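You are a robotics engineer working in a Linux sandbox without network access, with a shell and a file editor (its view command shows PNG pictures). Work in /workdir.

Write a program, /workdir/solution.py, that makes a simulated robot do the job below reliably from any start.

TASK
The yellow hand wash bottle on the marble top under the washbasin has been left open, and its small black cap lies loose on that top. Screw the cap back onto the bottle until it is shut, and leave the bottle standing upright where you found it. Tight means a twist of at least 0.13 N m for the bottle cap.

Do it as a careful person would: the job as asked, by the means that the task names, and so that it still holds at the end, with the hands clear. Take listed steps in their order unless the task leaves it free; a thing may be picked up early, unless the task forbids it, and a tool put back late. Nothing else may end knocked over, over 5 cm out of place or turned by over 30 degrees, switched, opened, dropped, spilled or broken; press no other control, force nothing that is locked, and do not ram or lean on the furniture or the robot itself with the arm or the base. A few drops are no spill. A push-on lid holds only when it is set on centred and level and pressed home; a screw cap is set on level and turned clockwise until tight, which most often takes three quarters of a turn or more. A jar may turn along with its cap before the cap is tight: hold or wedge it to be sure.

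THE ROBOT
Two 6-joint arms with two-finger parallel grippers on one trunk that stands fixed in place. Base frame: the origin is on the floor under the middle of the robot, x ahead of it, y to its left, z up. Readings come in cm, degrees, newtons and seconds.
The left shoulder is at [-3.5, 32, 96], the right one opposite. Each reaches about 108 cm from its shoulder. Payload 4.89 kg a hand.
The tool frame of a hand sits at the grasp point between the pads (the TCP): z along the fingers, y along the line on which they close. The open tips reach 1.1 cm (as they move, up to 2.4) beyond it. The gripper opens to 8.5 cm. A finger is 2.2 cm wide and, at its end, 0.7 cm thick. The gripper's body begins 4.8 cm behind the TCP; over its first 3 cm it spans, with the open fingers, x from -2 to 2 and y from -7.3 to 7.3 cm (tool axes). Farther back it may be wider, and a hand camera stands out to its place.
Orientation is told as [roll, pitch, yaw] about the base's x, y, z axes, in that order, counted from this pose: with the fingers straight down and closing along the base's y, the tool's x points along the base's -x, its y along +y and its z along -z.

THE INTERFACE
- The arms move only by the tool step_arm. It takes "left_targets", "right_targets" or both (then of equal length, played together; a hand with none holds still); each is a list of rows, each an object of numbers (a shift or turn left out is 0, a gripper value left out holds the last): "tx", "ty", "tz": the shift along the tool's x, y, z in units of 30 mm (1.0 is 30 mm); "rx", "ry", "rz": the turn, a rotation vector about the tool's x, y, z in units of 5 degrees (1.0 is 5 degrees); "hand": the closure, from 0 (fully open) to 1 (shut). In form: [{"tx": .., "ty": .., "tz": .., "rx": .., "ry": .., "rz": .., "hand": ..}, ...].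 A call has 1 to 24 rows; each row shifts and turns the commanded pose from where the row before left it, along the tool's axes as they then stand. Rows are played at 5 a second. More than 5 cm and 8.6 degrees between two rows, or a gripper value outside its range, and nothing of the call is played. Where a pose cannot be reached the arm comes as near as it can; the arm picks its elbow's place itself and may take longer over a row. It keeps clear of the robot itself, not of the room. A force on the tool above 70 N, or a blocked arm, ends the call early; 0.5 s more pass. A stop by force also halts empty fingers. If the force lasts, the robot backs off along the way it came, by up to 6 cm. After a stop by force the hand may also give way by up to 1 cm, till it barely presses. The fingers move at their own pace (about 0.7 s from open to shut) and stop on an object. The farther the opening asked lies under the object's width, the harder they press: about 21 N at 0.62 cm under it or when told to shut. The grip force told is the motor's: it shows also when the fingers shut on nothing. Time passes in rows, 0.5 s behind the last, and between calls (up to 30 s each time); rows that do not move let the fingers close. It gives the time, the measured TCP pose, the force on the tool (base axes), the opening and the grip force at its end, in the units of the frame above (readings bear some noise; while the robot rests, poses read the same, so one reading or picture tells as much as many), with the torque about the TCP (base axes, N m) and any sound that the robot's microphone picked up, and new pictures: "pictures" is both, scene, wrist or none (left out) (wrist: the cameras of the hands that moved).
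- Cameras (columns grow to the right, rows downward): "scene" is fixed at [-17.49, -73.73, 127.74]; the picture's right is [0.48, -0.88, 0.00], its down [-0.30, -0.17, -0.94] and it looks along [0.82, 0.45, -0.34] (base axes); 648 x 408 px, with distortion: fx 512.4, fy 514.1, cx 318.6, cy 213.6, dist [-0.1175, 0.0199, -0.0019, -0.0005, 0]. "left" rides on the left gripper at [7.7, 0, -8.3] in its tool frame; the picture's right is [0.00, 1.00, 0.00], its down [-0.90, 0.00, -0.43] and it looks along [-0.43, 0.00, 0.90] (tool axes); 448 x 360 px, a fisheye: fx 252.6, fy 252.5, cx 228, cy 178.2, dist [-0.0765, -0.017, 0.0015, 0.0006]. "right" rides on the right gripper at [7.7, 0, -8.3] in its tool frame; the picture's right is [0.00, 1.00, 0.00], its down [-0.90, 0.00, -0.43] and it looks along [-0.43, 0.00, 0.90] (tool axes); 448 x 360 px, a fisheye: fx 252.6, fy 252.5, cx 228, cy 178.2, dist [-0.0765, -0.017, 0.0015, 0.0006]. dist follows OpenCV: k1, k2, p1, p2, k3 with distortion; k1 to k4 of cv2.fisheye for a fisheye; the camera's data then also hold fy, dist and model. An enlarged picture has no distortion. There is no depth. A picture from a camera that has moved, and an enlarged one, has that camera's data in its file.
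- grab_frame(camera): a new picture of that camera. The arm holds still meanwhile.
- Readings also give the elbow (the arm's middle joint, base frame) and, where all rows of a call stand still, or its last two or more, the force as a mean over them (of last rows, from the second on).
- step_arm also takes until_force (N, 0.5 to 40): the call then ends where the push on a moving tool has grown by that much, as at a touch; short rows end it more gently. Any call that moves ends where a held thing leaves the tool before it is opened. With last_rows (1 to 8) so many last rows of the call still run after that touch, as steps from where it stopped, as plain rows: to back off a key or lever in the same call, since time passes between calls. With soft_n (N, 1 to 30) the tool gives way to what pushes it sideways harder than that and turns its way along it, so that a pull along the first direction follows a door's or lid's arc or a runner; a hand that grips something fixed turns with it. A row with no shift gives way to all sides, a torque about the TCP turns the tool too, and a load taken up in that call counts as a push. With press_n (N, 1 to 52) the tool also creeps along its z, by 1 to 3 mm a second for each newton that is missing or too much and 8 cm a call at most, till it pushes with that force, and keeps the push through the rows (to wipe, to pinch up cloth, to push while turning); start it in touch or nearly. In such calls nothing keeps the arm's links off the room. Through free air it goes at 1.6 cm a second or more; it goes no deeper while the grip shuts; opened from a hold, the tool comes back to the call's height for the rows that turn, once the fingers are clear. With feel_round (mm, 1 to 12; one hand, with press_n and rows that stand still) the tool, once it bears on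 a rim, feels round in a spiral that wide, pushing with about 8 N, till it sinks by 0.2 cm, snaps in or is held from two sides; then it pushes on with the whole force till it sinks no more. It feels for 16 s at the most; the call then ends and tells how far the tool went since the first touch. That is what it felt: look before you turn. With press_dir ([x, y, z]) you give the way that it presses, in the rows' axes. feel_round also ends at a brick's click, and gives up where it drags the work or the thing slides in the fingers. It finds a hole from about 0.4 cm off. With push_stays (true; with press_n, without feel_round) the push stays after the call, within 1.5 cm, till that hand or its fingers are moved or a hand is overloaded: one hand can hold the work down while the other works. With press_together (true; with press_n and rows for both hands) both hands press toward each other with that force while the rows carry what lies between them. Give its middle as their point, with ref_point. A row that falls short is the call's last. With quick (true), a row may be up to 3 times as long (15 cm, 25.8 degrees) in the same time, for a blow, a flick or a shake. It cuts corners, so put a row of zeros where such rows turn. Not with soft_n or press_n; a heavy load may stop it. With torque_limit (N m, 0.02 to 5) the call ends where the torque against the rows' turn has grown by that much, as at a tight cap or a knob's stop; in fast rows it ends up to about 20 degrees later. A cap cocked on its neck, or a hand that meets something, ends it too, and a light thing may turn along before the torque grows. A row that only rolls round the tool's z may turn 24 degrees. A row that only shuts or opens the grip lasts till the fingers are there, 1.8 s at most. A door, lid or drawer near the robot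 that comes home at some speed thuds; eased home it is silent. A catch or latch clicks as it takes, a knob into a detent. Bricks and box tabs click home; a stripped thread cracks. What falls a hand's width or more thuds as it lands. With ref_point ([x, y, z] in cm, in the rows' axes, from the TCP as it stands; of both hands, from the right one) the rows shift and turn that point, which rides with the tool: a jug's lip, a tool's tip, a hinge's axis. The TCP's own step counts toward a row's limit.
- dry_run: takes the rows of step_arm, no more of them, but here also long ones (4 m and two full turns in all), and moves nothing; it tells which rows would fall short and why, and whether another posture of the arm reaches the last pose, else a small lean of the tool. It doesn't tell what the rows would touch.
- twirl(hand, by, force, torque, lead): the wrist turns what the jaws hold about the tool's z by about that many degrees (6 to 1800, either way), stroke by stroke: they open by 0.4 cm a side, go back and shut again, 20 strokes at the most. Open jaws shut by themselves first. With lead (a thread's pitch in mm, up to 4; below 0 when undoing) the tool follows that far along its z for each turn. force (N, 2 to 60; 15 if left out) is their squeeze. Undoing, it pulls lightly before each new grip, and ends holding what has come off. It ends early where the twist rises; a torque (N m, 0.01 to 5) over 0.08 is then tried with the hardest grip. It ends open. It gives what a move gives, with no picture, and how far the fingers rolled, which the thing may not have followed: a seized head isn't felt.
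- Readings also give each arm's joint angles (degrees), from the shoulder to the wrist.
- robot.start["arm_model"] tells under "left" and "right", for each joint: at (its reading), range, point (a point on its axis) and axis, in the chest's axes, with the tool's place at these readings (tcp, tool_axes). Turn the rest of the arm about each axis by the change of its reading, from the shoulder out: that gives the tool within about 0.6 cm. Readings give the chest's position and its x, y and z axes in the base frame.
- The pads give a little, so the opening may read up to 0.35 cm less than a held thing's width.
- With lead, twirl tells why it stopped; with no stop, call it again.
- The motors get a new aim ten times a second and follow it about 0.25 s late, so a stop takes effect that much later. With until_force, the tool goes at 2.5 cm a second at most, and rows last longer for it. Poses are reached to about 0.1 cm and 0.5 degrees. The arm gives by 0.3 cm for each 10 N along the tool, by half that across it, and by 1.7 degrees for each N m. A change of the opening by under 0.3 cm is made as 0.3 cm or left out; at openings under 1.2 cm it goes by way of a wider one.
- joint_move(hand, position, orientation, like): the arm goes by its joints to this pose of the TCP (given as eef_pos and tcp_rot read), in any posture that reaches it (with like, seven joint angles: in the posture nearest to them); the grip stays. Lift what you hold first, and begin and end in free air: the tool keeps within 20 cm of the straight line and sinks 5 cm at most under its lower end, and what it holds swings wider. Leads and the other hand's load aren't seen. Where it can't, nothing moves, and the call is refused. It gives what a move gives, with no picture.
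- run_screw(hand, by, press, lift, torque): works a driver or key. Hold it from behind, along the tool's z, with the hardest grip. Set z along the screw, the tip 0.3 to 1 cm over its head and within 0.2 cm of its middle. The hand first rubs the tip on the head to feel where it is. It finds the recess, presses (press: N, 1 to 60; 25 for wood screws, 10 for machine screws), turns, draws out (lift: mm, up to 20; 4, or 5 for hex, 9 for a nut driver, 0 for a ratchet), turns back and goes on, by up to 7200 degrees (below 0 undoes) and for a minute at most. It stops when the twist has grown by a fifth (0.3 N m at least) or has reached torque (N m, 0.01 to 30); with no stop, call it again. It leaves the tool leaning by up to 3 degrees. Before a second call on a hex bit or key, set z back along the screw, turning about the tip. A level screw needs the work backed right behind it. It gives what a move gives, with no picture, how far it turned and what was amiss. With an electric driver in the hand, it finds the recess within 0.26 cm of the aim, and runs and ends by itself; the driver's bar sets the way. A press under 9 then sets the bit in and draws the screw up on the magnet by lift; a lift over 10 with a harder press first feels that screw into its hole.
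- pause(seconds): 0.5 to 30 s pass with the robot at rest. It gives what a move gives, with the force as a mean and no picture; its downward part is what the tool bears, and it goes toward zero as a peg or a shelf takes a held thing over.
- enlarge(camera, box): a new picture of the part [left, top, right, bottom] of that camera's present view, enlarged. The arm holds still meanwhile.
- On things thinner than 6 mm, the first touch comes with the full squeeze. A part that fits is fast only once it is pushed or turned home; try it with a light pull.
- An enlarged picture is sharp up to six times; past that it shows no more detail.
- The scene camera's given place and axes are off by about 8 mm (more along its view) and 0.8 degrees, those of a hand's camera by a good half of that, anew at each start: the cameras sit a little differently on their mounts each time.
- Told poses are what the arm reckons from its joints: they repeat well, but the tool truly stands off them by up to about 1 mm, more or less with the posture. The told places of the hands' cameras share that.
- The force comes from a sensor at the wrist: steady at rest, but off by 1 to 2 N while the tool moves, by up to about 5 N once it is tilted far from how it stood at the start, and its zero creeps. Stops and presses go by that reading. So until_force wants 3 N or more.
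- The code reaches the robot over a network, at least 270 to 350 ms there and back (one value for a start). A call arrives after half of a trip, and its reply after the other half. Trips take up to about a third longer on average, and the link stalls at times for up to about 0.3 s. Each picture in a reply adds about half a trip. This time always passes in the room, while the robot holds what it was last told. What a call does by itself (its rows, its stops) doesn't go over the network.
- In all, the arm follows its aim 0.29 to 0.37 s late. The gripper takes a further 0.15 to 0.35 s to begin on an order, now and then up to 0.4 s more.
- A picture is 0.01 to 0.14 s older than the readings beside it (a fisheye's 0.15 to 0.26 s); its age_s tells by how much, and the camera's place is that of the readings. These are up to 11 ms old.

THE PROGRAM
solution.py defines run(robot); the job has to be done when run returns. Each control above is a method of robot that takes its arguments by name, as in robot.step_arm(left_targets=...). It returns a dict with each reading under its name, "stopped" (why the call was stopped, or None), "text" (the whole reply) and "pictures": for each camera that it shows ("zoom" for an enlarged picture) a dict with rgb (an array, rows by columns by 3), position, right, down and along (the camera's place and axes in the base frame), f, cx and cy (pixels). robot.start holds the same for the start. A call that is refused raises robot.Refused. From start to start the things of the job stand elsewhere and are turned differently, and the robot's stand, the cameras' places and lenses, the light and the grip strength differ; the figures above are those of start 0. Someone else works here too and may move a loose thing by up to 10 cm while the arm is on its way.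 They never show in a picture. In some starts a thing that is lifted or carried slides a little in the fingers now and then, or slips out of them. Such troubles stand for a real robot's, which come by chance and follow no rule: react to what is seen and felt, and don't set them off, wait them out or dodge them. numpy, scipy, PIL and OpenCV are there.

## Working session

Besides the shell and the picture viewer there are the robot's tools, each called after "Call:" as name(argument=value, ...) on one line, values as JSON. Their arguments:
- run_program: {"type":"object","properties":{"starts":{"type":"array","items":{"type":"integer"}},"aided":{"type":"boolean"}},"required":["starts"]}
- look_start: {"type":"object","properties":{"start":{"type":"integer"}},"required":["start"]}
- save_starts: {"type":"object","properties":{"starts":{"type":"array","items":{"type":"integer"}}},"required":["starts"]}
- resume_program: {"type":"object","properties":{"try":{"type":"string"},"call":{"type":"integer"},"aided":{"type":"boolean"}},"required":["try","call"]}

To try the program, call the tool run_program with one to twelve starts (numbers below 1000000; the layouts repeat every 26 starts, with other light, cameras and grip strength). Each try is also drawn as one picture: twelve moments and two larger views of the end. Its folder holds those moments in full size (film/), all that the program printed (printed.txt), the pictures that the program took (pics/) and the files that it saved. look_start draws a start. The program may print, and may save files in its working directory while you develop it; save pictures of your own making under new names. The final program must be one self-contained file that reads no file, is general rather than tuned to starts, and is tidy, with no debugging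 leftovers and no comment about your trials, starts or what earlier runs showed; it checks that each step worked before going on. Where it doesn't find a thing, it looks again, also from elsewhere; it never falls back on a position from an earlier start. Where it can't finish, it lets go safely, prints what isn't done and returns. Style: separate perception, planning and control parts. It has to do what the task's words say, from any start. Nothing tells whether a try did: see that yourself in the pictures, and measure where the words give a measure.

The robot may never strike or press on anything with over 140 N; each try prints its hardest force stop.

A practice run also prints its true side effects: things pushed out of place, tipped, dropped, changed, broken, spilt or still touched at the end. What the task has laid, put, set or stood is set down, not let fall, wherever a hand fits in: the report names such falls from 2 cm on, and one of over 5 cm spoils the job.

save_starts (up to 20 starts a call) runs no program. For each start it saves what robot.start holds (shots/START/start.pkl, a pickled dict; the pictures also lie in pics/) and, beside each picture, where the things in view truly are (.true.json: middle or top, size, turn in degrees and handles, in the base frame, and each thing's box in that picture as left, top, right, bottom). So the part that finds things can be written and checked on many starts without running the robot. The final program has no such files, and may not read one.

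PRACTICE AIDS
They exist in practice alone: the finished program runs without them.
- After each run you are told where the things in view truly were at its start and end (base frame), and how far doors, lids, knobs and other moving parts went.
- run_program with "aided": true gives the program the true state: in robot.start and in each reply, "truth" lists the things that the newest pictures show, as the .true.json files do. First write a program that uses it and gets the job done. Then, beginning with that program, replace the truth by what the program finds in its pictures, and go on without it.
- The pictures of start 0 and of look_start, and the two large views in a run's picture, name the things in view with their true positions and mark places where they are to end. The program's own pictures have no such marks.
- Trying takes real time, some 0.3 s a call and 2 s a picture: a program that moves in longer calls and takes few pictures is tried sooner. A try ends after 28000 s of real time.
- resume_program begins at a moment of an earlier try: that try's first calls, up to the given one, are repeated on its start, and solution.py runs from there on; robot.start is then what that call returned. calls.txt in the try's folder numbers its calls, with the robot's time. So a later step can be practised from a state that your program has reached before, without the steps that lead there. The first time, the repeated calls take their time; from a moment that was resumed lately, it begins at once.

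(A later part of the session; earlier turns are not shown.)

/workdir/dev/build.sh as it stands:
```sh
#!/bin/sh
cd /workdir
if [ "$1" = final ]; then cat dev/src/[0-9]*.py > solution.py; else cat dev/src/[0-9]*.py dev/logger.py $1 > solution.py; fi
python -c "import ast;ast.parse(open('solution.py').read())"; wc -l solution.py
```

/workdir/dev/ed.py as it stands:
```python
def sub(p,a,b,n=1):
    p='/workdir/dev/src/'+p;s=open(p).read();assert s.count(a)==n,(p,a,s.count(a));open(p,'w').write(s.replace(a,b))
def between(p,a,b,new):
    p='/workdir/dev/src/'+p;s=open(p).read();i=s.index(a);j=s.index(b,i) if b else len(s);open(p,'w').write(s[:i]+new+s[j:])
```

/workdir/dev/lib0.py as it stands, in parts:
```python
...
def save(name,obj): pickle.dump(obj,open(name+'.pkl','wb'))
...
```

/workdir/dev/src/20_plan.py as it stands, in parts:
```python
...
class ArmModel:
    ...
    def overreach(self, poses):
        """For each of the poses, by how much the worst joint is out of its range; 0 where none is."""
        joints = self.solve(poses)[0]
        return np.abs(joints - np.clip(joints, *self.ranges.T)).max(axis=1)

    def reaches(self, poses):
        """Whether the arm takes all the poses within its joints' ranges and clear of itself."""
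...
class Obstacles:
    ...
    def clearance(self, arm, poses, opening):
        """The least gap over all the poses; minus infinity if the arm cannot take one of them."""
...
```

```bash
cd /workdir; cat > /tmp/e.py <<'E'
exec(open('/workdir/dev/ed.py').read())
between('20_plan.py','''        while from_outside and len(poses) > 1''','''        return self.clearance(arm, poses, opening)''','''        if from_outside:
            excess = arm.overreach(poses)
            leading_in = (np.linalg.norm(poses[:, :3] - poses[0, :3], axis=1) < 6.0) & (excess < excess[0] + 2.0)
            while len(poses) > 1 and leading_in[-len(poses)] and not arm.reaches(poses[0]):
                poses = poses[1:]
''')
E
python /tmp/e.py; tail -16 dev/src/20_plan.py; awk 'length>120' dev/src/*.py | wc -l; timeout 560 python dev/sim.py 0 30 2>&1 | cut -c1-220
```

```text
            gaps.append(post_distance(points, self.cap, CAP_RADIUS, TOP_Z + CAP_HEIGHT))
        if self.other_arm is not None:
            gaps.append(sphere_gaps(spheres, self.other_arm) - 1.0)
        return float((np.min(gaps, axis=0) - spheres[..., 3]).min())

    def path_clearance(self, arm, waypoints, opening, from_outside=False):
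        """The least gap along the waypoints; `from_outside` lets them lead back in from out of the usual reach."""
        poses = subdivide(waypoints, 1.5, 8.0)
        if from_outside:
            excess = arm.overreach(poses)
            leading_in = (np.linalg.norm(poses[:, :3] - poses[0, :3], axis=1) < 6.0) & (excess < excess[0] + 2.0)
            while len(poses) > 1 and leading_in[-len(poses)] and not arm.reaches(poses[0]):
                poses = poses[1:]
        return self.clearance(arm, poses, opening)


0
ok  0 yaw -45 c [60.  0.] b [ -8.  -21.4] cap [-15.6 -19.3] right gap (0.7, 'travel<sight_cap<calibrate') share 0.88 off 0.0 n 45 t 4 
ok  1 yaw 0 c [ 45. -10.] b [ -5.6 -18.9] cap [-15.6 -19.3] left gap (0.8, 'travel<set_cap_on<fetch_and_set_cap') share 0.81 off 0.0 n 50 t 5 
ok  2 yaw -45 c [ 70. -10.] b [  8.7 -20.8] cap [-15.6 -19.3] right gap (0.7, 'travel<set_cap_on<fetch_and_set_cap') share 0.62 off 0.1 n 91 t 8 
ok  3 yaw -45 c [50. 10.] b [ 15.8 -19.6] cap [-15.6 -19.3] right gap (0.7, 'travel<set_cap_on<fetch_and_set_cap') share 0.62 off 0.1 n 92 t 11 
ok  4 yaw 0 c [60.  5.] b [  8.  -20.6] cap [-15.6 -19.3] left gap (0.7, 'travel<set_cap_on<fetch_and_set_cap') share 0.88 off 0.2 n 78 t 10 
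ok  5 yaw 0 c [ 65. -10.] b [  4.1 -19.6] cap [-15.6 -19.3] left gap (0.8, 'travel<set_cap_on<fetch_and_set_cap') share 0.88 off 0.5 n 75 t 9 
ok  6 yaw -45 c [50.  5.] b [ -5.9 -21.2] cap [-15.6 -19.3] right gap (0.7, 'travel<set_cap_on<fetch_and_set_cap') share 0.85 off 0.2 n 65 t 7 
ok  7 yaw -45 c [60.  5.] b [ 10.8 -20. ] cap [-15.6 -19.3] right gap (0.7, 'travel<set_cap_on<fetch_and_set_cap') share 0.58 off 0.2 n 91 t 9 
ok  8 yaw 0 c [ 45. -10.] b [  3.2 -19.9] cap [-15.6 -19.3] left gap (0.8, 'travel<set_cap_on<fetch_and_set_cap') share 0.88 off 0.3 n 76 t 10 
ok  9 yaw 0 c [60. 15.] b [ 14.3 -15.9] cap [-15.6 -19.3] left gap (0.7, 'travel<set_cap_on<fetch_and_set_cap') share 0.88 off 0.2 n 80 t 8 
ok  10 yaw -45 c [ 70. -10.] b [ 12.1 -20.5] cap [-15.6 -19.3] right gap (0.7, 'travel<set_cap_on<fetch_and_set_cap') share 0.62 off 0.1 n 95 t 7 
ok  11 yaw 0 c [40. 20.] b [  6.3 -21.3] cap [-15.6 -19.3] left gap (0.7, 'travel<set_cap_on<fetch_and_set_cap') share 0.88 off 0.1 n 87 t 8 
ok  12 yaw 0 c [45. 25.] b [ -4.2 -20.3] cap [-15.6 -19.3] left gap (0.8, 'travel<set_cap_on<fetch_and_set_cap') share 0.88 off 0.0 n 66 t 7 
ok  13 yaw -45 c [70.  5.] b [ 11.7 -19.8] cap [-15.6 -19.3] right gap (0.7, 'travel<set_cap_on<fetch_and_set_cap') share 0.88 off 0.2 n 91 t 6 
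ok  14 yaw 0 c [ 40. -10.] b [ 14.6 -16.6] cap [-15.6 -19.3] left gap (0.7, 'haul<carry_bottle<put_bottle_back') share 0.88 off 0.3 n 82 t 10 
ok  15 yaw -45 c [65.  5.] b [ -0.2 -21.2] cap [-15.6 -19.3] right gap (0.7, 'travel<set_cap_on<fetch_and_set_cap') share 0.88 off 0.1 n 73 t 5 
ok  16 yaw 0 c [55. 20.] b [ -6.6 -19.2] cap [-15.6 -19.3] left gap (0.7, 'travel<set_cap_on<fetch_and_set_cap') share 0.85 off 0.0 n 47 t 6 
ok  17 yaw 0 c [ 65. -10.] b [  5.2 -19.1] cap [-15.6 -19.3] left gap (0.8, 'travel<set_cap_on<fetch_and_set_cap') share 0.56 off 0.8 n 74 t 8 
hm  18 yaw -45 c [ 55. -10.] b [ -1.8 -21. ] cap [-15.6 -19.3] right gap (0.4, 'shift_cap<_shift<right_cap') share 0.00 off 0.0 n 96 t 20 ['Setback: no way was found to bring cap and bottle together.', 'The bottle is shu
ok  19 yaw 0 c [50.  0.] b [ -2.  -21.1] cap [-15.6 -19.3] left gap (0.7, 'travel<set_cap_on<fetch_and_set_cap') share 0.88 off 0.0 n 50 t 9 
ok  20 yaw 0 c [40.  5.] b [ -7.2 -20.9] cap [-15.6 -19.3] left gap (0.8, 'travel<sight_cap<calibrate') share 0.85 off 0.0 n 48 t 5 
ok  21 yaw 0 c [65.  5.] b [  9.1 -20.9] cap [-15.6 -19.3] left gap (0.7, 'travel<set_cap_on<fetch_and_set_cap') share 0.88 off 0.1 n 77 t 8 
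hm  22 yaw 0 c [35.  5.] b [ 16.2 -16. ] cap [-15.6 -19.3] left gap (0.4, 'carry_bottle<put_cap_on<close_bottle') share 0.88 off 0.1 n 93 t 22 ['Setback: the bottle cannot be carried from where it stands.', 'The bottle i
ok  23 yaw 0 c [60.  5.] b [ -5.7 -20.8] cap [-15.6 -19.3] left gap (0.8, 'travel<set_cap_on<fetch_and_set_cap') share 0.85 off 0.0 n 46 t 6 
ok  24 yaw 0 c [60.  0.] b [  0.6 -20.4] cap [-15.6 -19.3] left gap (0.7, 'travel<set_cap_on<fetch_and_set_cap') share 0.83 off 0.0 n 50 t 7 
ok  25 yaw 0 c [45. 15.] b [  6.4 -21. ] cap [-15.6 -19.3] left gap (0.7, 'travel<set_cap_on<fetch_and_set_cap') share 0.88 off 0.2 n 72 t 11 
ok  26 yaw 0 c [65.  0.] b [ 15.5 -18.1] cap [-15.6 -19.3] left gap (0.7, 'travel<set_cap_on<fetch_and_set_cap') share 0.88 off 0.2 n 81 t 8 
ok  27 yaw 0 c [60. -5.] b [ -5.9 -19.4] cap [-15.6 -19.3] left gap (0.8, 'travel<set_cap_on<fetch_and_set_cap') share 0.88 off 0.0 n 47 t 6 
ok  28 yaw 0 c [65. -5.] b [ 10.5 -21.3] cap [-15.6 -19.3] left gap (0.7, 'travel<set_cap_on<fetch_and_set_cap') share 0.88 off 0.2 n 80 t 9 
ok  29 yaw 0 c [70.  0.] b [  6.6 -20. ] cap [-15.6 -19.3] left gap (0.7, 'travel<set_cap_on<fetch_and_set_cap') share 0.88 off 0.3 n 77 t 9 
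```

```bash
cd /workdir; sh dev/build.sh final; grep -n -i -E "truth|open\(|pickle|savez|imwrite|TOSS|debug" solution.py; python -m pyflakes solution.py 2>&1 | head; cp solution.py dev/final_v30.py
```

```text
1806 solution.py
python3.13: No module named pyflakes
```

Call:
run_program(starts=[14,15,16,17,18,19], aided=false)

```text
start 14: the program ran to its end; ended at 315 s after 140 calls; force stops 0; side effects: none; picture: runs/030_start14/film.png
truly, at the start (base frame, cm): hand wash bottle middle [96.4, 9.8, 85.0], turned -25.0 degrees
truly, at the end (base frame, cm): hand wash bottle middle [96.5, 10.0, 85.0], turned -19.0 degrees; bar of soap middle [68.0, -52.0, 79.0], turned -90.0 degrees; soap dish middle [68.0, -52.0, 77.8], turned -90.0 degrees
truly, parts that move: vanity drawer slides from 0 (shut) to 300 (open) mm: 0 at the start, 0 to 0 on the way, 0 at the end; tap lever turns from 0 (shut) to 48 (open) degrees: 0 at the start, 0 to 0 on the way, 0 at the end; temperature knob turns from -45 (shut) to 45 (open) degrees: 0 at the start, 0 to 0 on the way, 0 at the end
The bottle is shut and stands at its place.

start 15: the program ran to its end; ended at 321 s after 155 calls; force stops 0; side effects: none; picture: runs/030_start15/film.png
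truly, at the start (base frame, cm): hand wash bottle middle [81.9, 24.6, 85.0], turned 20.0 degrees
truly, at the end (base frame, cm): hand wash bottle middle [82.0, 24.0, 85.0], turned 17.0 degrees; bar of soap middle [63.0, -37.0, 79.0], turned -90.0 degrees; soap dish middle [63.0, -37.0, 77.8], turned -90.0 degrees; sponge middle [59.0, -62.0, 78.2]; open tin of marble wax middle [72.5, -42.5, 78.1], turned -90.0 degrees; bottle cap middle [82.0, 24.0, 93.0], turned 24.0 degrees; rinsing beaker middle [75.0, -53.0, 81.0], turned 0.0 degrees
truly, parts that move: tap lever turns from 0 (shut) to 48 (open) degrees: 0 at the start, 0 to 0 on the way, 0 at the end; temperature knob turns from -45 (shut) to 45 (open) degrees: 0 at the start, 0 to 0 on the way, 0 at the end; vanity drawer slides from 0 (shut) to 300 (open) mm: 0 at the start, 0 to 0 on the way, 0 at the end
The bottle is shut and stands at its place.

start 16: the program ran to its end; ended at 334 s after 143 calls; force stops 0; side effects: none; picture: runs/030_start16/film.png
truly, at the start (base frame, cm): hand wash bottle middle [91.5, 9.5, 85.0], turned 157.0 degrees; temperature knob middle [92.0, 37.3, 112.2], turned to 0.0 degrees (shut -45.0, open 45.0); bottle cap middle [60.0, 10.0, 77.3], turned 0.0 degrees
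truly, at the end (base frame, cm): hand wash bottle middle [91.5, 9.5, 85.0], turned 153.0 degrees; bar of soap middle [58.0, -52.0, 79.0], turned -90.0 degrees; soap dish middle [58.0, -52.0, 77.8], turned -90.0 degrees; open tin of marble wax middle [67.5, -57.5, 78.1], turned -90.0 degrees; basin plug middle [71.0, -48.0, 78.1], turned 0.0 degrees; soap pump middle [83.8, -52.0, 91.9], slid to -0.0 (shut 0.0, open 1.3)
truly, parts that move: temperature knob turns from -45 (shut) to 45 (open) degrees: 0 at the start, 0 to 0 on the way, 0 at the end; soap pump slides from 0 (shut) to 13 (open) mm: -0 at the start, -0 to -0 on the way, -0 at the end; tap lever turns from 0 (shut) to 48 (open) degrees: 0 at the start, 0 to 0 on the way, 0 at the end; vanity drawer slides from 0 (shut) to 300 (open) mm: 0 at the start, 0 to 0 on the way, 0 at the end
The bottle is shut and stands at its place.

start 17: the program ran to its end; ended at 238 s after 111 calls; force stops 0; side effects: none; picture: runs/030_start17/film.png
truly, at the start (base frame, cm): hand wash bottle middle [67.2, 3.8, 85.0], turned 155.0 degrees; tap lever middle [91.0, 32.3, 107.1], turned to 0.0 degrees (shut 0.0, open 48.0); bottle cap middle [60.0, 5.0, 77.3], turned 0.0 degrees
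truly, at the end (base frame, cm): hand wash bottle middle [67.0, 3.6, 85.0], turned 147.0 degrees; bar of soap middle [58.0, -57.0, 79.0], turned -90.0 degrees; soap dish middle [58.0, -57.0, 77.8], turned -90.0 degrees; basin plug middle [71.0, -53.0, 78.1], turned 0.0 degrees
truly, parts that move: tap lever turns from 0 (shut) to 48 (open) degrees: 0 at the start, 0 to 0 on the way, 0 at the end
The bottle is shut and stands at its place.

start 18: the program ran to its end; ended at 328 s after 158 calls; force stops 0; side effects: none; picture: runs/030_start18/film.png
truly, at the start (base frame, cm): hand wash bottle middle [63.8, -62.9, 85.0], turned 116.0 degrees; temperature knob middle [84.3, -45.7, 112.2], turned to 0.0 degrees (shut -45.0, open 45.0); tap lever middle [83.7, -45.0, 107.1], turned to 0.0 degrees (shut 0.0, open 48.0); bottle cap middle [42.4, -42.4, 77.3], turned -45.0 degrees
truly, at the end (base frame, cm): hand wash bottle middle [64.0, -63.0, 85.0], turned 111.0 degrees; bottle cap middle [64.0, -63.0, 93.0], turned -43.0 degrees; tap lever middle [83.7, -45.0, 107.1], turned to 0.0 degrees (shut 0.0, open 48.0); temperature knob middle [84.3, -45.7, 112.2], turned to 0.0 degrees (shut -45.0, open 45.0)
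truly, parts that move: temperature knob turns from -45 (shut) to 45 (open) degrees: 0 at the start, 0 to 0 on the way, 0 at the end; tap lever turns from 0 (shut) to 48 (open) degrees: 0 at the start, 0 to 0 on the way, 0 at the end; vanity drawer slides from 0 (shut) to 300 (open) mm: 0 at the start, 0 to 0 on the way, 0 at the end
The bottle is shut and stands at its place.

start 19: the program ran to its end; ended at 245 s after 105 calls; force stops 0; side effects: none; picture: runs/030_start19/film.png
truly, at the start (base frame, cm): hand wash bottle middle [73.3, -6.0, 85.0], turned 1.0 degrees; tap lever middle [91.0, 22.3, 107.1], turned to 0.0 degrees (shut 0.0, open 48.0); soap pump middle [83.8, -67.0, 91.9], slid to -0.0 (shut 0.0, open 1.3); basin plug middle [71.0, -63.0, 78.1], turned 0.0 degrees; bottle cap middle [60.0, -5.0, 77.3], turned 0.0 degrees
truly, at the end (base frame, cm): hand wash bottle middle [73.4, -5.7, 85.0], turned -1.0 degrees; bar of soap middle [58.0, -67.0, 79.0], turned -90.0 degrees
truly, parts that move: tap lever turns from 0 (shut) to 48 (open) degrees: 0 at the start, 0 to 0 on the way, 0 at the end; soap pump slides from 0 (shut) to 13 (open) mm: -0 at the start, -0 to -0 on the way, -0 at the end
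The bottle is shut and stands at its place.
```

View /workdir/runs/030_start14/film.png

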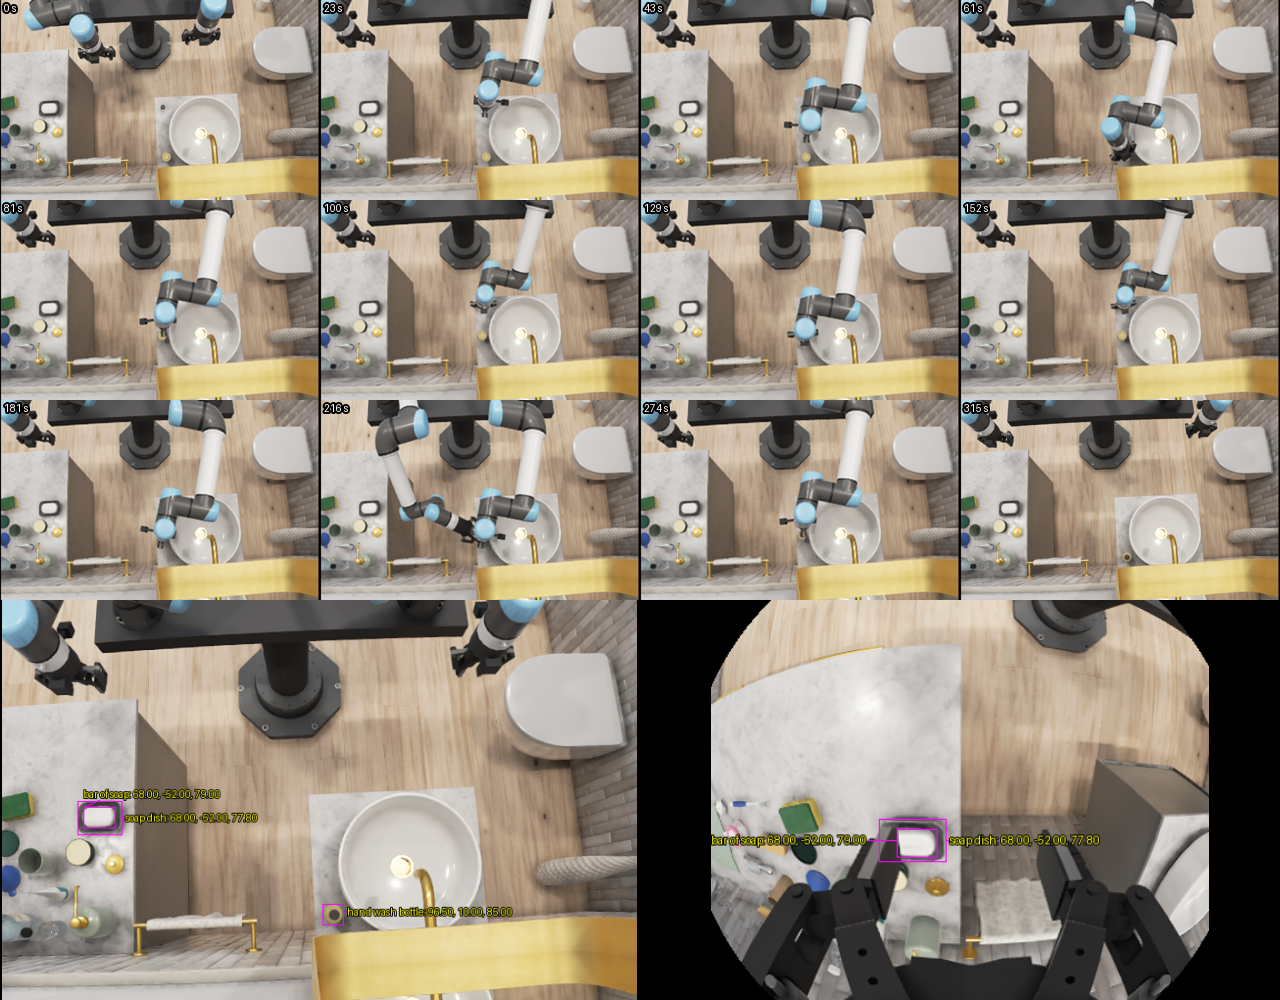

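```bash
cd /workdir; ls runs/030_start14 runs/030_start14/film; ls runs/030_start14/pics | tail -12; tail -25 runs/030_start14/calls.txt
```

```text
runs/030_start14:
calls.txt
film
film.png
pics
printed.txt
solution.py

runs/030_start14/film:
00_0s.png
01_23s.png
02_43s.png
03_61s.png
04_81s.png
05_100s.png
06_129s.png
07_152s.png
08_181s.png
09_216s.png
10_274s.png
11_315s.png
104_left.json
104_left.png
106_zoom.json
106_zoom.png
112_zoom.json
112_zoom.png
152_left.json
152_left.png
155_left.json
155_left.png
171_left.json
171_left.png
116 259.1 s step_arm
117 260.7 s step_arm
118 267.6 s step_arm
119 269.4 s step_arm
120 274.4 s step_arm
121 275.8 s pause
122 276.1 s grab_frame
123 280.4 s step_arm
124 281.7 s pause
125 282.1 s grab_frame
126 285.2 s step_arm
127 287.0 s step_arm
128 288.4 s step_arm
129 290.0 s step_arm
130 291.8 s step_arm
131 293.6 s step_arm
132 295.4 s step_arm
133 297.1 s step_arm
134 299.7 s step_arm
135 301.5 s step_arm
136 303.3 s step_arm
137 307.8 s step_arm
138 309.2 s pause
139 309.5 s grab_frame
140 314.6 s step_arm
```

```bash
cd /workdir; cat > dev/endsheet.py <<'E'
import sys,glob,json,numpy as np,cv2
from PIL import Image,ImageDraw
rows=[]
for run in sys.argv[2:]:
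    f=sorted(glob.glob(f'runs/{run}/pics/*_left.png')+glob.glob(f'runs/{run}/pics/*_right.png'),key=lambda p:int(p.split('/')[-1].split('_')[0]))[-1]
    a=Image.open(f).convert('RGB'); ImageDraw.Draw(a).text((4,4),run+' '+f.split('/')[-1],fill=(255,0,0))
    rows.append(np.array(a.resize((560,450),Image.LANCZOS)))
while len(rows)%3: rows.append(rows[0]*0)
Image.fromarray(np.vstack([np.hstack(rows[i:i+3]) for i in range(0,len(rows),3)])).save(sys.argv[1])
E
python dev/endsheet.py dev/a.png 030_start14 030_start15 030_start16 030_start17 030_start18 030_start19; for s in 14 15 16 17 18 19; do echo == $s; cat runs/030_start$s/printed.txt; grep -c . runs/030_start$s/calls.txt; grep -A14 twirl runs/030_start$s/calls.txt | tr '\n' ';' ; echo; done
```

```text
== 14
The bottle is shut and stands at its place.
140
107 245.2 s twirl;108 246.6 s pause;109 248.4 s step_arm;110 249.6 s step_arm;111 250.9 s pause;112 252.1 s step_arm;113 253.5 s pause;114 255.1 s step_arm;115 256.9 s step_arm;116 259.1 s step_arm;117 260.7 s step_arm;118 267.6 s step_arm;119 269.4 s step_arm;120 274.4 s step_arm;121 275.8 s pause;
== 15
The bottle is shut and stands at its place.
155
123 257.9 s twirl;124 259.2 s pause;125 260.9 s step_arm;126 262.1 s step_arm;127 263.5 s pause;128 264.8 s step_arm;129 266.1 s pause;130 267.9 s step_arm;131 269.6 s step_arm;132 271.8 s step_arm;133 273.4 s step_arm;134 281.4 s step_arm;135 283.8 s step_arm;136 288.3 s step_arm;137 289.6 s pause;
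== 16
The bottle is shut and stands at its place.
143
109 260.2 s twirl;110 261.6 s pause;111 263.3 s step_arm;112 264.5 s step_arm;113 265.9 s pause;114 267.1 s step_arm;115 268.4 s pause;116 270.1 s step_arm;117 271.7 s step_arm;118 273.9 s step_arm;119 275.6 s step_arm;120 282.5 s step_arm;121 284.1 s step_arm;122 289.3 s step_arm;123 290.6 s pause;
== 17
The bottle is shut and stands at its place.
111
95 202.7 s twirl;96 204.0 s pause;97 205.5 s step_arm;98 206.6 s step_arm;99 207.9 s pause;100 209.0 s step_arm;101 210.3 s pause;102 211.9 s step_arm;103 213.6 s step_arm;104 215.7 s step_arm;105 217.2 s step_arm;106 223.5 s step_arm;107 227.2 s step_arm;108 231.7 s step_arm;109 232.9 s pause;
== 18
The bottle is shut and stands at its place.
158
120 255.6 s twirl;121 256.9 s pause;122 258.7 s step_arm;123 259.9 s step_arm;124 261.2 s pause;125 262.4 s step_arm;126 263.7 s pause;127 265.3 s step_arm;128 266.8 s step_arm;129 269.0 s step_arm;130 270.6 s step_arm;131 276.7 s step_arm;132 279.1 s step_arm;133 282.8 s step_arm;134 284.1 s pause;
== 19
The bottle is shut and stands at its place.
105
90 210.4 s twirl;91 211.7 s pause;92 213.2 s step_arm;93 214.3 s step_arm;94 215.7 s pause;95 216.9 s step_arm;96 218.2 s pause;97 219.7 s step_arm;98 221.4 s step_arm;99 223.5 s step_arm;100 225.3 s step_arm;101 232.8 s step_arm;102 237.8 s step_arm;103 239.1 s pause;104 239.4 s grab_frame;
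```

View /workdir/dev/a.png

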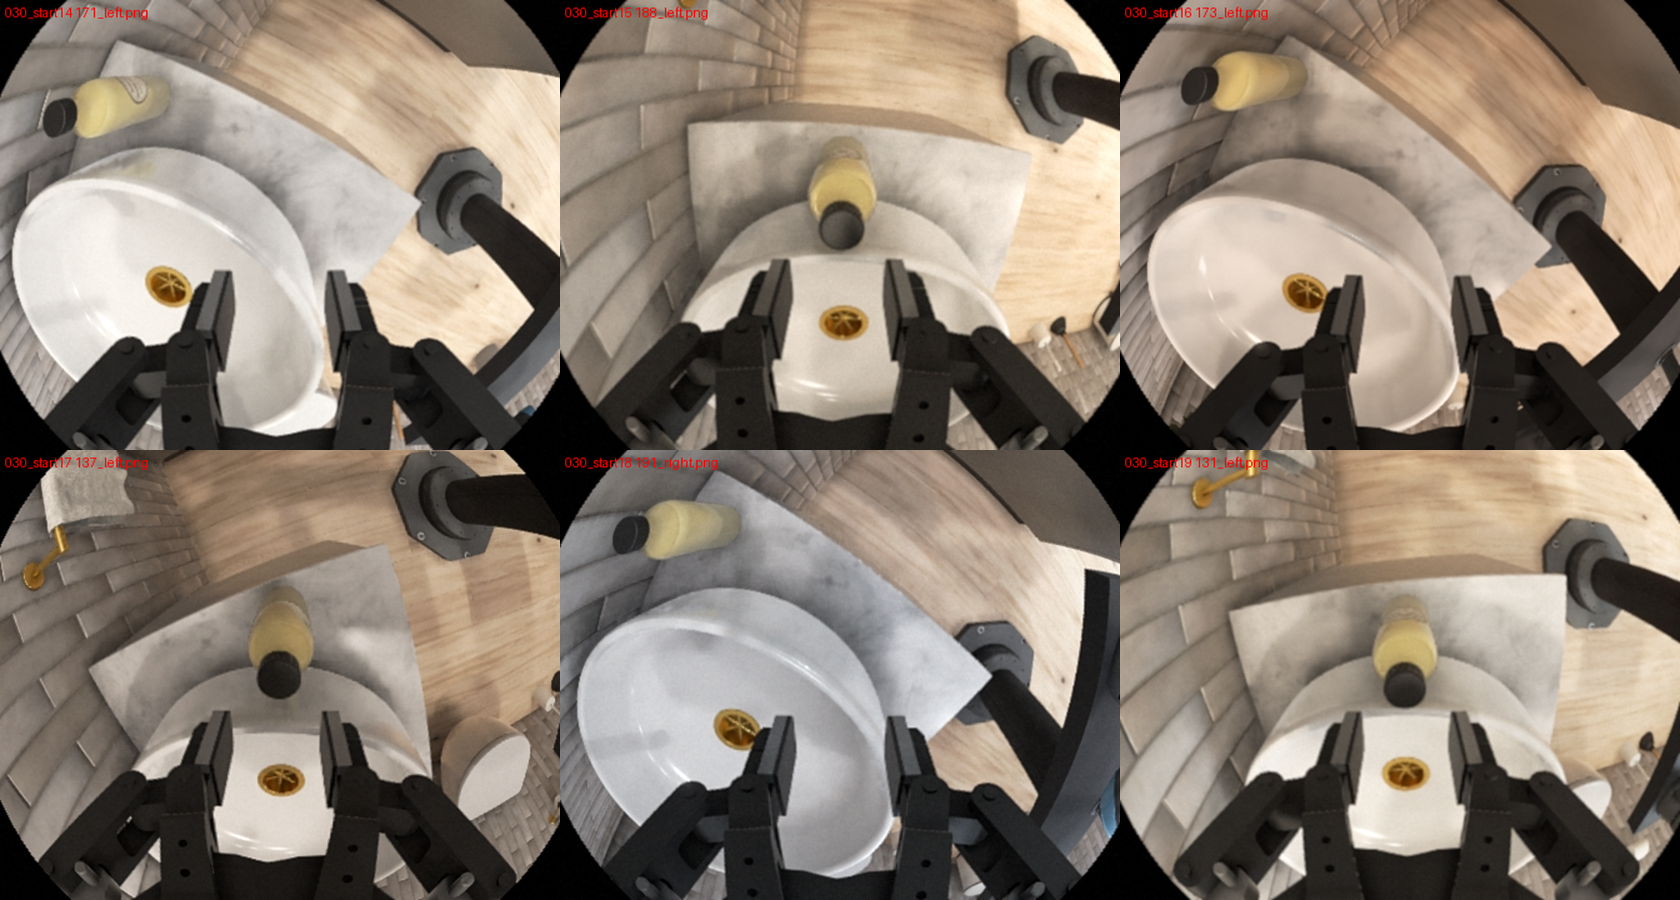

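Call:
run_program(starts=[20,21,22,23,24,25], aided=false)

```text
start 20: the program ran to its end; ended at 254 s after 111 calls; force stops 0; side effects: none; picture: runs/031_start20/film.png
truly, at the start (base frame, cm): hand wash bottle middle [69.0, -6.5, 85.0], turned -10.0 degrees; tap lever middle [86.0, 22.3, 107.1], turned to 0.0 degrees (shut 0.0, open 48.0); bottle cap middle [55.0, -5.0, 77.3], turned 0.0 degrees; soap pump middle [78.8, -67.0, 91.9], slid to -0.0 (shut 0.0, open 1.3); basin plug middle [66.0, -63.0, 78.1], turned 0.0 degrees; bar of soap middle [53.0, -67.0, 79.0], turned -90.0 degrees; soap dish middle [53.0, -67.0, 77.8], turned -90.0 degrees
truly, at the end (base frame, cm): hand wash bottle middle [69.2, -6.4, 85.0], turned -10.0 degrees; bar of soap middle [53.0, -67.0, 79.0], turned -90.0 degrees; soap dish middle [53.0, -67.0, 77.8], turned -90.0 degrees
truly, parts that move: tap lever turns from 0 (shut) to 48 (open) degrees: 0 at the start, 0 to 0 on the way, 0 at the end; soap pump slides from 0 (shut) to 13 (open) mm: -0 at the start, -0 to -0 on the way, -0 at the end
The bottle is shut and stands at its place.

start 21: the program ran to its end; ended at 226 s after 101 calls; force stops 0; side effects: none; picture: runs/031_start21/film.png
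truly, at the start (base frame, cm): hand wash bottle middle [64.8, -1.5, 85.0], turned 84.0 degrees; tap lever middle [86.0, 27.3, 107.1], turned to 0.0 degrees (shut 0.0, open 48.0); temperature knob middle [87.0, 27.3, 112.2], turned to 0.0 degrees (shut -45.0, open 45.0); bottle cap middle [55.0, 0.0, 77.3], turned 0.0 degrees
truly, at the end (base frame, cm): hand wash bottle middle [64.9, -1.4, 85.0], turned 77.0 degrees; bar of soap middle [53.0, -62.0, 79.0], turned -90.0 degrees; soap dish middle [53.0, -62.0, 77.8], turned -90.0 degrees; tap lever middle [86.0, 27.3, 107.1], turned to 0.0 degrees (shut 0.0, open 48.0); temperature knob middle [87.0, 27.3, 112.2], turned to 0.0 degrees (shut -45.0, open 45.0); basin plug middle [66.0, -58.0, 78.1], turned 0.0 degrees
truly, parts that move: tap lever turns from 0 (shut) to 48 (open) degrees: 0 at the start, 0 to 0 on the way, 0 at the end; temperature knob turns from -45 (shut) to 45 (open) degrees: 0 at the start, 0 to 0 on the way, 0 at the end; soap pump slides from 0 (shut) to 13 (open) mm: -0 at the start, -0 to -0 on the way, -0 at the end; vanity drawer slides from 0 (shut) to 300 (open) mm: 0 at the start, 0 to 0 on the way, 0 at the end
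The bottle is shut and stands at its place.

start 22: the program ran to its end; ended at 388 s after 169 calls; force stops 0; side effects: hand wash was pushed out of place; picture: runs/031_start22/film.png
truly, at the start (base frame, cm): hand wash bottle middle [95.2, -6.2, 85.0], turned -73.0 degrees; bottle cap middle [65.0, -5.0, 77.3], turned 0.0 degrees; tap lever middle [96.0, 22.3, 107.1], turned to 0.0 degrees (shut 0.0, open 48.0); temperature knob middle [97.0, 22.3, 112.2], turned to 0.0 degrees (shut -45.0, open 45.0)
truly, at the end (base frame, cm): hand wash bottle middle [76.8, -6.2, 85.0], turned -70.0 degrees
truly, parts that move: tap lever turns from 0 (shut) to 48 (open) degrees: 0 at the start, 0 to 0 on the way, 0 at the end; temperature knob turns from -45 (shut) to 45 (open) degrees: 0 at the start, 0 to 0 on the way, 0 at the end
Setback: the bottle cannot be carried from where it stands.
Setback: the bottle cannot be carried from where it stands.
Setback: the bottle cannot be carried from where it stands.
Setback: the bottle cannot be carried from where it stands.
Setback: the bottle cannot be carried from where it stands.
Setback: the bottle cannot be carried from where it stands.
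Not done: the bottle was not seen standing upright at its place.

start 23: the program ran to its end; ended at 292 s after 144 calls; force stops 0; side effects: none; picture: runs/031_start23/film.png
truly, at the start (base frame, cm): hand wash bottle middle [65.7, -1.2, 85.0], turned -76.0 degrees; bottle cap middle [60.0, 0.0, 77.3], turned 0.0 degrees
truly, at the end (base frame, cm): hand wash bottle middle [65.7, -1.2, 85.0], turned -87.0 degrees; bar of soap middle [58.0, -62.0, 79.0], turned -90.0 degrees; soap dish middle [58.0, -62.0, 77.8], turned -90.0 degrees
truly, parts that move: vanity drawer slides from 0 (shut) to 300 (open) mm: 0 at the start, 0 to 0 on the way, 0 at the end; tap lever turns from 0 (shut) to 48 (open) degrees: 0 at the start, 0 to 0 on the way, 0 at the end
The bottle is shut and stands at its place.

start 24: the program ran to its end; ended at 351 s after 154 calls; force stops 0; side effects: none; picture: runs/031_start24/film.png
truly, at the start (base frame, cm): hand wash bottle middle [57.4, -6.4, 85.0], turned 114.0 degrees; temperature knob middle [67.0, 22.3, 112.2], turned to 0.0 degrees (shut -45.0, open 45.0); tap lever middle [66.0, 22.3, 107.1], turned to 0.0 degrees (shut 0.0, open 48.0); soap pump middle [58.8, -67.0, 91.9], slid to -0.0 (shut 0.0, open 1.3); hand towel middle [62.5, -41.0, 69.5], its own corners [[63.2, -53.4, 56.5], [64.5, -29.0, 57.1], [61.7, -29.6, 58.4], [61.2, -53.3, 59.1]], 7% lying open
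truly, at the end (base frame, cm): hand wash bottle middle [56.9, -5.9, 85.0], turned 111.0 degrees; soap pump middle [58.8, -67.0, 91.9], slid to -0.0 (shut 0.0, open 1.3); basin plug middle [46.0, -63.0, 78.1], turned 0.0 degrees; bottle cap middle [56.9, -5.9, 93.0], turned 7.0 degrees; soap dispenser middle [61.0, -67.0, 83.0], turned 0.0 degrees; bar of soap middle [33.0, -67.0, 79.0], turned -90.0 degrees
truly, parts that move: temperature knob turns from -45 (shut) to 45 (open) degrees: 0 at the start, 0 to 0 on the way, 0 at the end; tap lever turns from 0 (shut) to 48 (open) degrees: 0 at the start, 0 to 0 on the way, 0 at the end; soap pump slides from 0 (shut) to 13 (open) mm: -0 at the start, -0 to -0 on the way, -0 at the end
The bottle is shut and stands at its place.

start 25: the program ran to its end; ended at 325 s after 147 calls; force stops 0; side effects: none; picture: runs/031_start25/film.png
truly, at the start (base frame, cm): hand wash bottle middle [91.0, 7.7, 85.0], turned -175.0 degrees; bottle cap middle [60.0, 10.0, 77.3], turned 0.0 degrees; tap lever middle [91.0, 37.3, 107.1], turned to 0.0 degrees (shut 0.0, open 48.0); temperature knob middle [92.0, 37.3, 112.2], turned to 0.0 degrees (shut -45.0, open 45.0); bar of soap middle [58.0, -52.0, 79.0], turned -90.0 degrees; basin plug middle [71.0, -48.0, 78.1], turned 0.0 degrees; soap dish middle [58.0, -52.0, 77.8], turned -90.0 degrees; soap pump middle [83.8, -52.0, 91.9], slid to -0.0 (shut 0.0, open 1.3)
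truly, at the end (base frame, cm): hand wash bottle middle [91.1, 7.7, 85.0], turned -176.0 degrees; bar of soap middle [58.0, -52.0, 79.0], turned -90.0 degrees; soap dish middle [58.0, -52.0, 77.8], turned -90.0 degrees; open tin of marble wax middle [67.5, -57.5, 78.1], turned -90.0 degrees; basin plug middle [71.0, -48.0, 78.1], turned 0.0 degrees; soap pump middle [83.8, -52.0, 91.9], slid to -0.0 (shut 0.0, open 1.3)
truly, parts that move: tap lever turns from 0 (shut) to 48 (open) degrees: 0 at the start, 0 to 0 on the way, 0 at the end; temperature knob turns from -45 (shut) to 45 (open) degrees: 0 at the start, 0 to 0 on the way, 0 at the end; soap pump slides from 0 (shut) to 13 (open) mm: -0 at the start, -0 to -0 on the way, -0 at the end; vanity drawer slides from 0 (shut) to 300 (open) mm: 0 at the start, 0 to 0 on the way, 0 at the end
The bottle is shut and stands at its place.
```

View /workdir/runs/031_start22/film.png

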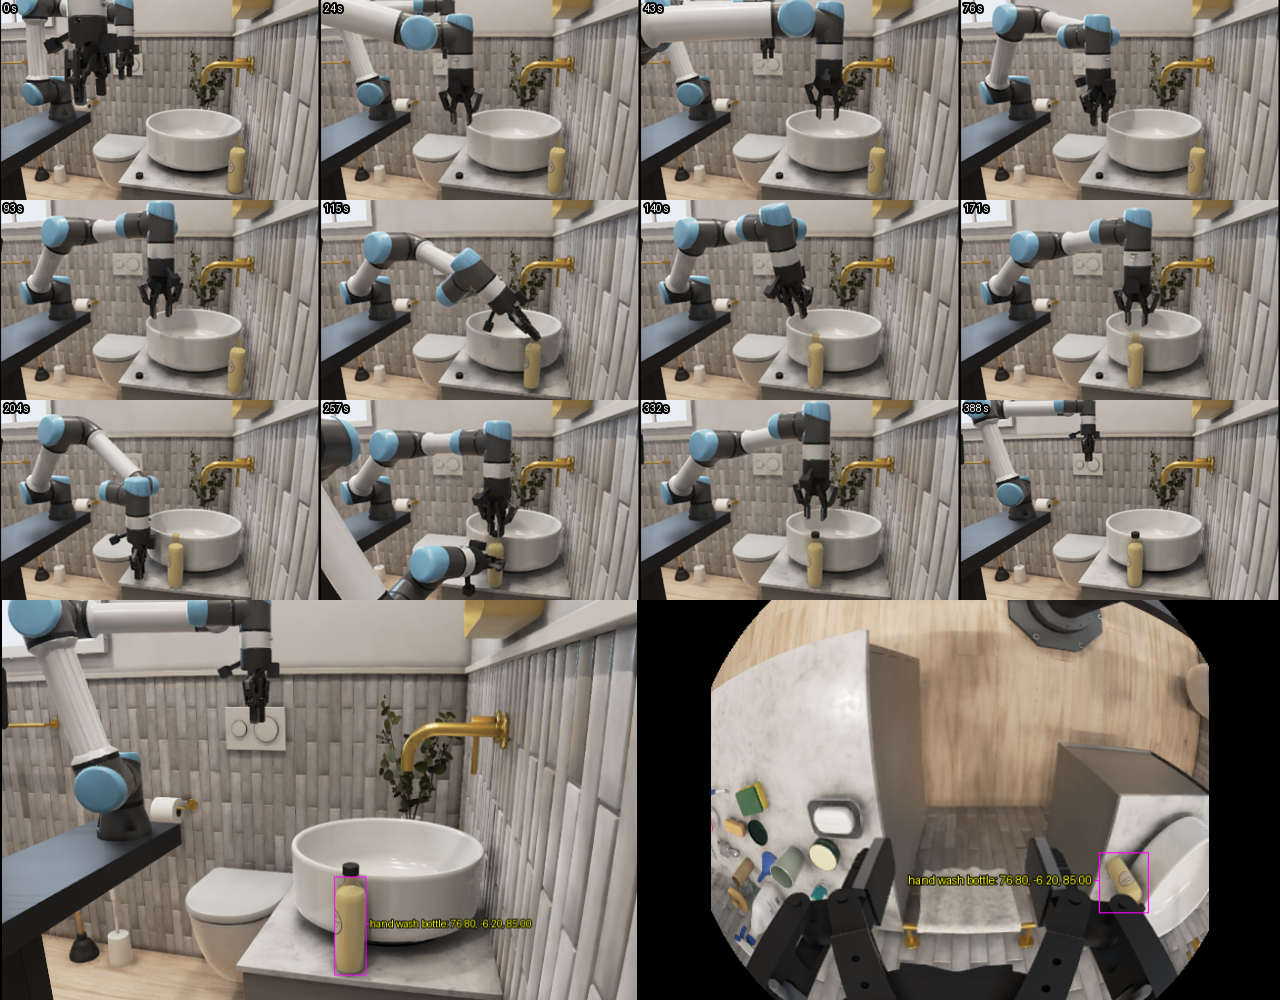

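```bash
cd /workdir; python dev/endsheet.py dev/a.png 031_start20 031_start21 031_start22 031_start23 031_start24 031_start25; for s in 20 21 22 23 24 25; do echo == $s; grep -c enlarge runs/031_start$s/calls.txt; grep -A10 twirl runs/031_start$s/calls.txt | tr '\n' ';' ; echo; done; cat dev/logger.py; cat dev/base.py
```

```text
== 20
13
96 218.2 s twirl;97 219.5 s pause;98 221.1 s step_arm;99 222.3 s step_arm;100 223.6 s pause;101 224.8 s step_arm;102 226.1 s pause;103 227.7 s step_arm;104 229.3 s step_arm;105 231.4 s step_arm;106 233.0 s step_arm;
== 21
13
86 193.2 s twirl;87 194.5 s pause;88 196.1 s step_arm;89 197.2 s step_arm;90 198.5 s pause;91 199.7 s step_arm;92 201.0 s pause;93 202.6 s step_arm;94 204.1 s step_arm;95 206.2 s step_arm;96 207.8 s step_arm;
== 22
16
124 292.4 s twirl;125 293.7 s pause;126 295.4 s step_arm;127 296.6 s step_arm;128 297.9 s pause;129 299.2 s step_arm;130 300.5 s pause;131 302.2 s step_arm;132 303.8 s step_arm;133 306.0 s step_arm;134 307.6 s step_arm;
== 23
15
114 232.4 s twirl;115 233.7 s pause;116 235.2 s step_arm;117 236.3 s step_arm;118 237.6 s pause;119 238.7 s step_arm;120 240.0 s pause;121 241.5 s step_arm;122 243.2 s step_arm;123 245.3 s step_arm;124 246.8 s step_arm;
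== 24
14
120 277.1 s twirl;121 278.4 s pause;122 280.2 s step_arm;123 281.6 s step_arm;124 282.9 s pause;125 284.2 s step_arm;126 285.4 s pause;127 287.1 s step_arm;128 288.8 s step_arm;129 291.0 s step_arm;130 292.8 s step_arm;
== 25
14
113 254.4 s twirl;114 255.8 s pause;115 257.4 s step_arm;116 258.5 s step_arm;117 259.9 s pause;118 261.1 s step_arm;119 262.4 s pause;120 264.0 s step_arm;121 265.6 s step_arm;122 267.7 s step_arm;123 269.3 s step_arm;


# ---- development logging
import pickle, sys, traceback
np.set_printoptions(suppress=True, precision=3, linewidth=200)
class Logged:
    def __init__(s, robot):
        s.r = robot; s.start = robot.start; s.Refused = robot.Refused; s.log = [('start', {}, 'start', robot.start)]; s.last = {}; s.rel = {}
    def __getattr__(s, name):
        f = getattr(s.r, name)
        def call(**k):
            r = f(**k)
            fr = sys._getframe(1); names = []
            while fr and len(names) < 8:
                names.append(fr.f_code.co_name); fr = fr.f_back
            s.log.append((name, k, '<'.join(names), r))
            for t in r.get('truth') or []:
                if t['name'] in ('hand wash bottle', 'bottle cap') and 'tilt' in t:
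                    now = np.array([*t['centre'], t['tilt']]); old = s.last.get(t['name'])
                    held = [h for h in ('left', 'right') if 1.5 < r.get(h + '_gripper_width', 9) < 2.8 and r[h + '_finger_force'] > 5]
                    if held:
                        h = held[0]; ax = Rotation.from_euler("xyz", r[h + "_tcp_rot"], degrees=True).as_matrix() @ FINGERS_DOWN
                        rel = np.array([*((now[:3] - r[h + '_eef_pos']) @ ax), t['tilt'] / 10]); o = s.rel.get(t['name'])
                        if np.hypot(*(now[:2] - r[h + '_eef_pos'][:2])) < 3:
                            if o is None: s.rel[t['name']] = rel
                            elif ('cap' in t['name'] or 'haul' in names) and (np.abs(rel - o)[[2, 3]].max() > 0.17 or np.abs(rel - o).max() > 0.27):
                                print('      INHAND', len(s.log) - 1, r.get('time_s'), t['name'][-3:], rel.round(2), names[3:5]); s.rel[t['name']] = rel
                            s.last[t['name']] = now
                            continue
                    elif 'left_gripper_width' in r: s.rel = {}
                    if old is None or np.abs(now - old).max() > 0.25:
                        print('      TRUTH', len(s.log) - 1, r.get('time_s'), t['name'][-3:], t['centre'], t['yaw'], t['tilt'])
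                    s.last[t['name']] = now
            if r.get('stopped') and 'until_force' not in k: print('      STOP', len(s.log) - 1, r['stopped'][:150])
            for l in r.get('text', '').split('\n'):
                if l.startswith('heard') or 'out of reach' in l: print('      SAID', len(s.log) - 1, l[:170])
            return r
        return call
def _wrap(owner, name, show):
    f = owner[name] if isinstance(owner, dict) else getattr(owner, name)
    def g(*a, **k):
        r = f(*a, **k); t = show(r, *a)
        if t is not None: print(' ', len(_L.log) - 1, name, *t)
        return r
    owner.__setitem__(name, g) if isinstance(owner, dict) else setattr(owner, name, g)
def _true(name):
    return next((np.array(v[:3]) for k, v in _L.last.items() if k.endswith(name)), np.zeros(3))
_G = globals()
_wrap(_G, 'plan_work', lambda r, arms, st, b, c, f: (r and (r.capper, st.to_own(b).round(1), st.to_own(r.capping_spot).round(1)) or (None, st.to_own(b), st.to_own(c))) if _L.__dict__.setdefault('lp', None) != (_L.__dict__.__setitem__('lp', r and (r.capper, r.capping_spot is b)) or _L.lp) or r is None else None)
_wrap(_G, 'fit_mount', lambda r, s: ('cap', r[0].round(2), 'mount', r[1].round(2), round(r[2], 3)))
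_wrap(_G, 'measure_bottle', lambda r, v, n: (r, _true('wash bottle')[:2]))
_wrap(_G, 'measure_held_cap', lambda r, v, st: (r if r is None else r.round(2), 'z %.2f' % (v.tcp[2] - r[2] - NECK_TOP_Z) if r is not None else ''))
_wrap(Job, 'final_twist', lambda r, job: (round(r, 3), 'turned', round(job.turned), 'grips', job.capper.reading('finger_force'), job.holder.reading('finger_force')))
_wrap(Job, 'glance', lambda r, job, v: None if len(r) == (1 if job.cap_is_on else 2) and np.linalg.norm(job.bottle - _true('wash bottle')[:2]) < 0.5 else ([x.name for x in r], job.bottle, job.cap))
_run = run
def run(robot):
    global _L
    L = _L = Logged(robot)
    try: _run(L)
    except RuntimeError as e: print(e)
    except Exception: traceback.print_exc(file=sys.stdout)
    finally:
        pickle.dump(L.log, open('log.pkl', 'wb'))
        print('calls', len(L.log), 'time', max(x[3].get('time_s', 0) for x in L.log))

_wrap(_G, 'examine_cap', lambda r, v, n: (r, 'true', _L.last.get('bottle cap')))
_wrap(Job, 'shift_cap', lambda r, j, a, b: ('lean', np.hypot(*a[3:5]).round(), np.hypot(*b[3:5]).round(), 'yaw', (b[5] - a[5]).round()))
import sys,glob,time,os,pickle; sys.path.insert(0,'/workdir/dev')
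from cam import load,truth,room
exec(''.join(open(f).read() for f in sorted(glob.glob('/workdir/dev/src/[0-3]*.py'))))
np.set_printoptions(suppress=True,precision=2,linewidth=220)
SHOTS=sorted((int(s) for s in os.listdir('/workdir/shots') if s.isdigit()),key=lambda s:(s%26,s))
def true_stand(s):
    R,o=room(s%26);return Washstand((o+R@[15.56,19.34,0])[:2],heading_of(R[:,0]))
def start_views(d):
    sp=[]
    for side in ('left','right'):
        A=ArmModel(d,side);sp.append(A.spheres(np.array([*d[side+'_eef_pos'],0,0,0.]),8.5)[0])
    sp=np.vstack(sp);vs=[]
    for k in ('scene','left','right'):
        v=View(d['pictures'][k]);v.mask_spheres(sp);vs.append(v)
    return vs
def readlog(run):
    d='/workdir/runs/'+run if os.path.isdir('/workdir/runs/'+run) else sorted(glob.glob('/workdir/runs/%s*'%run))[-1]
    return pickle.load(open(d+'/log.pkl','rb'))
def shots_of(log):
    """(index, caller, side, picture, pose, opening, truth dict)"""
    out=[];last=log[0][3];tr={}
    for i,(name,k,who,r) in enumerate(log):
        if 'left_tcp_rot' in r: last=r
        for t in r.get('truth') or []:
            if t['name'] in ('hand wash bottle', 'bottle cap'): tr={**tr,('cap' if 'cap' in t['name'] else 'bottle'):t}
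        if name in('grab_frame','enlarge'):
            side=k['camera'];p=r['pictures']['zoom' if name=='enlarge' else side]
            if side=='scene': out.append(dict(i=i,who=who,side=side,p=p,view=View(p),truth=tr,name=name));continue
            ax=Rotation.from_euler('xyz',last[side+'_tcp_rot'],degrees=True).as_matrix()@FINGERS_DOWN
            pose=pose_from_axes(last[side+'_eef_pos'],ax,0.)
            out.append(dict(i=i,who=who,side=side,p=p,pose=pose,opening=last[side+'_gripper_width'],view=View(p,pose),truth=tr,name=name))
    return out
def montage(ims,path='/workdir/dev/a.png',cols=4,h=320):
    ims=[cv2.resize(i,(int(i.shape[1]*h/i.shape[0]),h),interpolation=cv2.INTER_AREA) for i in ims]
    rows=[np.hstack(ims[i:i+cols]) for i in range(0,len(ims),cols)]
    w=max(r.shape[1] for r in rows)
    cv2.imwrite(path,np.vstack([np.pad(r,((0,0),(0,w-r.shape[1]),(0,0))) for r in rows])[...,::-1])
def label(im,text):
    im=im.copy();cv2.putText(im,text,(4,20),0,0.65,(255,0,0),2);return im
def draw(im,pts,col,r=1):
    for u in pts:
        if np.isfinite(u).all(): cv2.circle(im,(int(u[0]*16),int(u[1]*16)),16*r,col,-1,cv2.LINE_AA,4)
    return im
```

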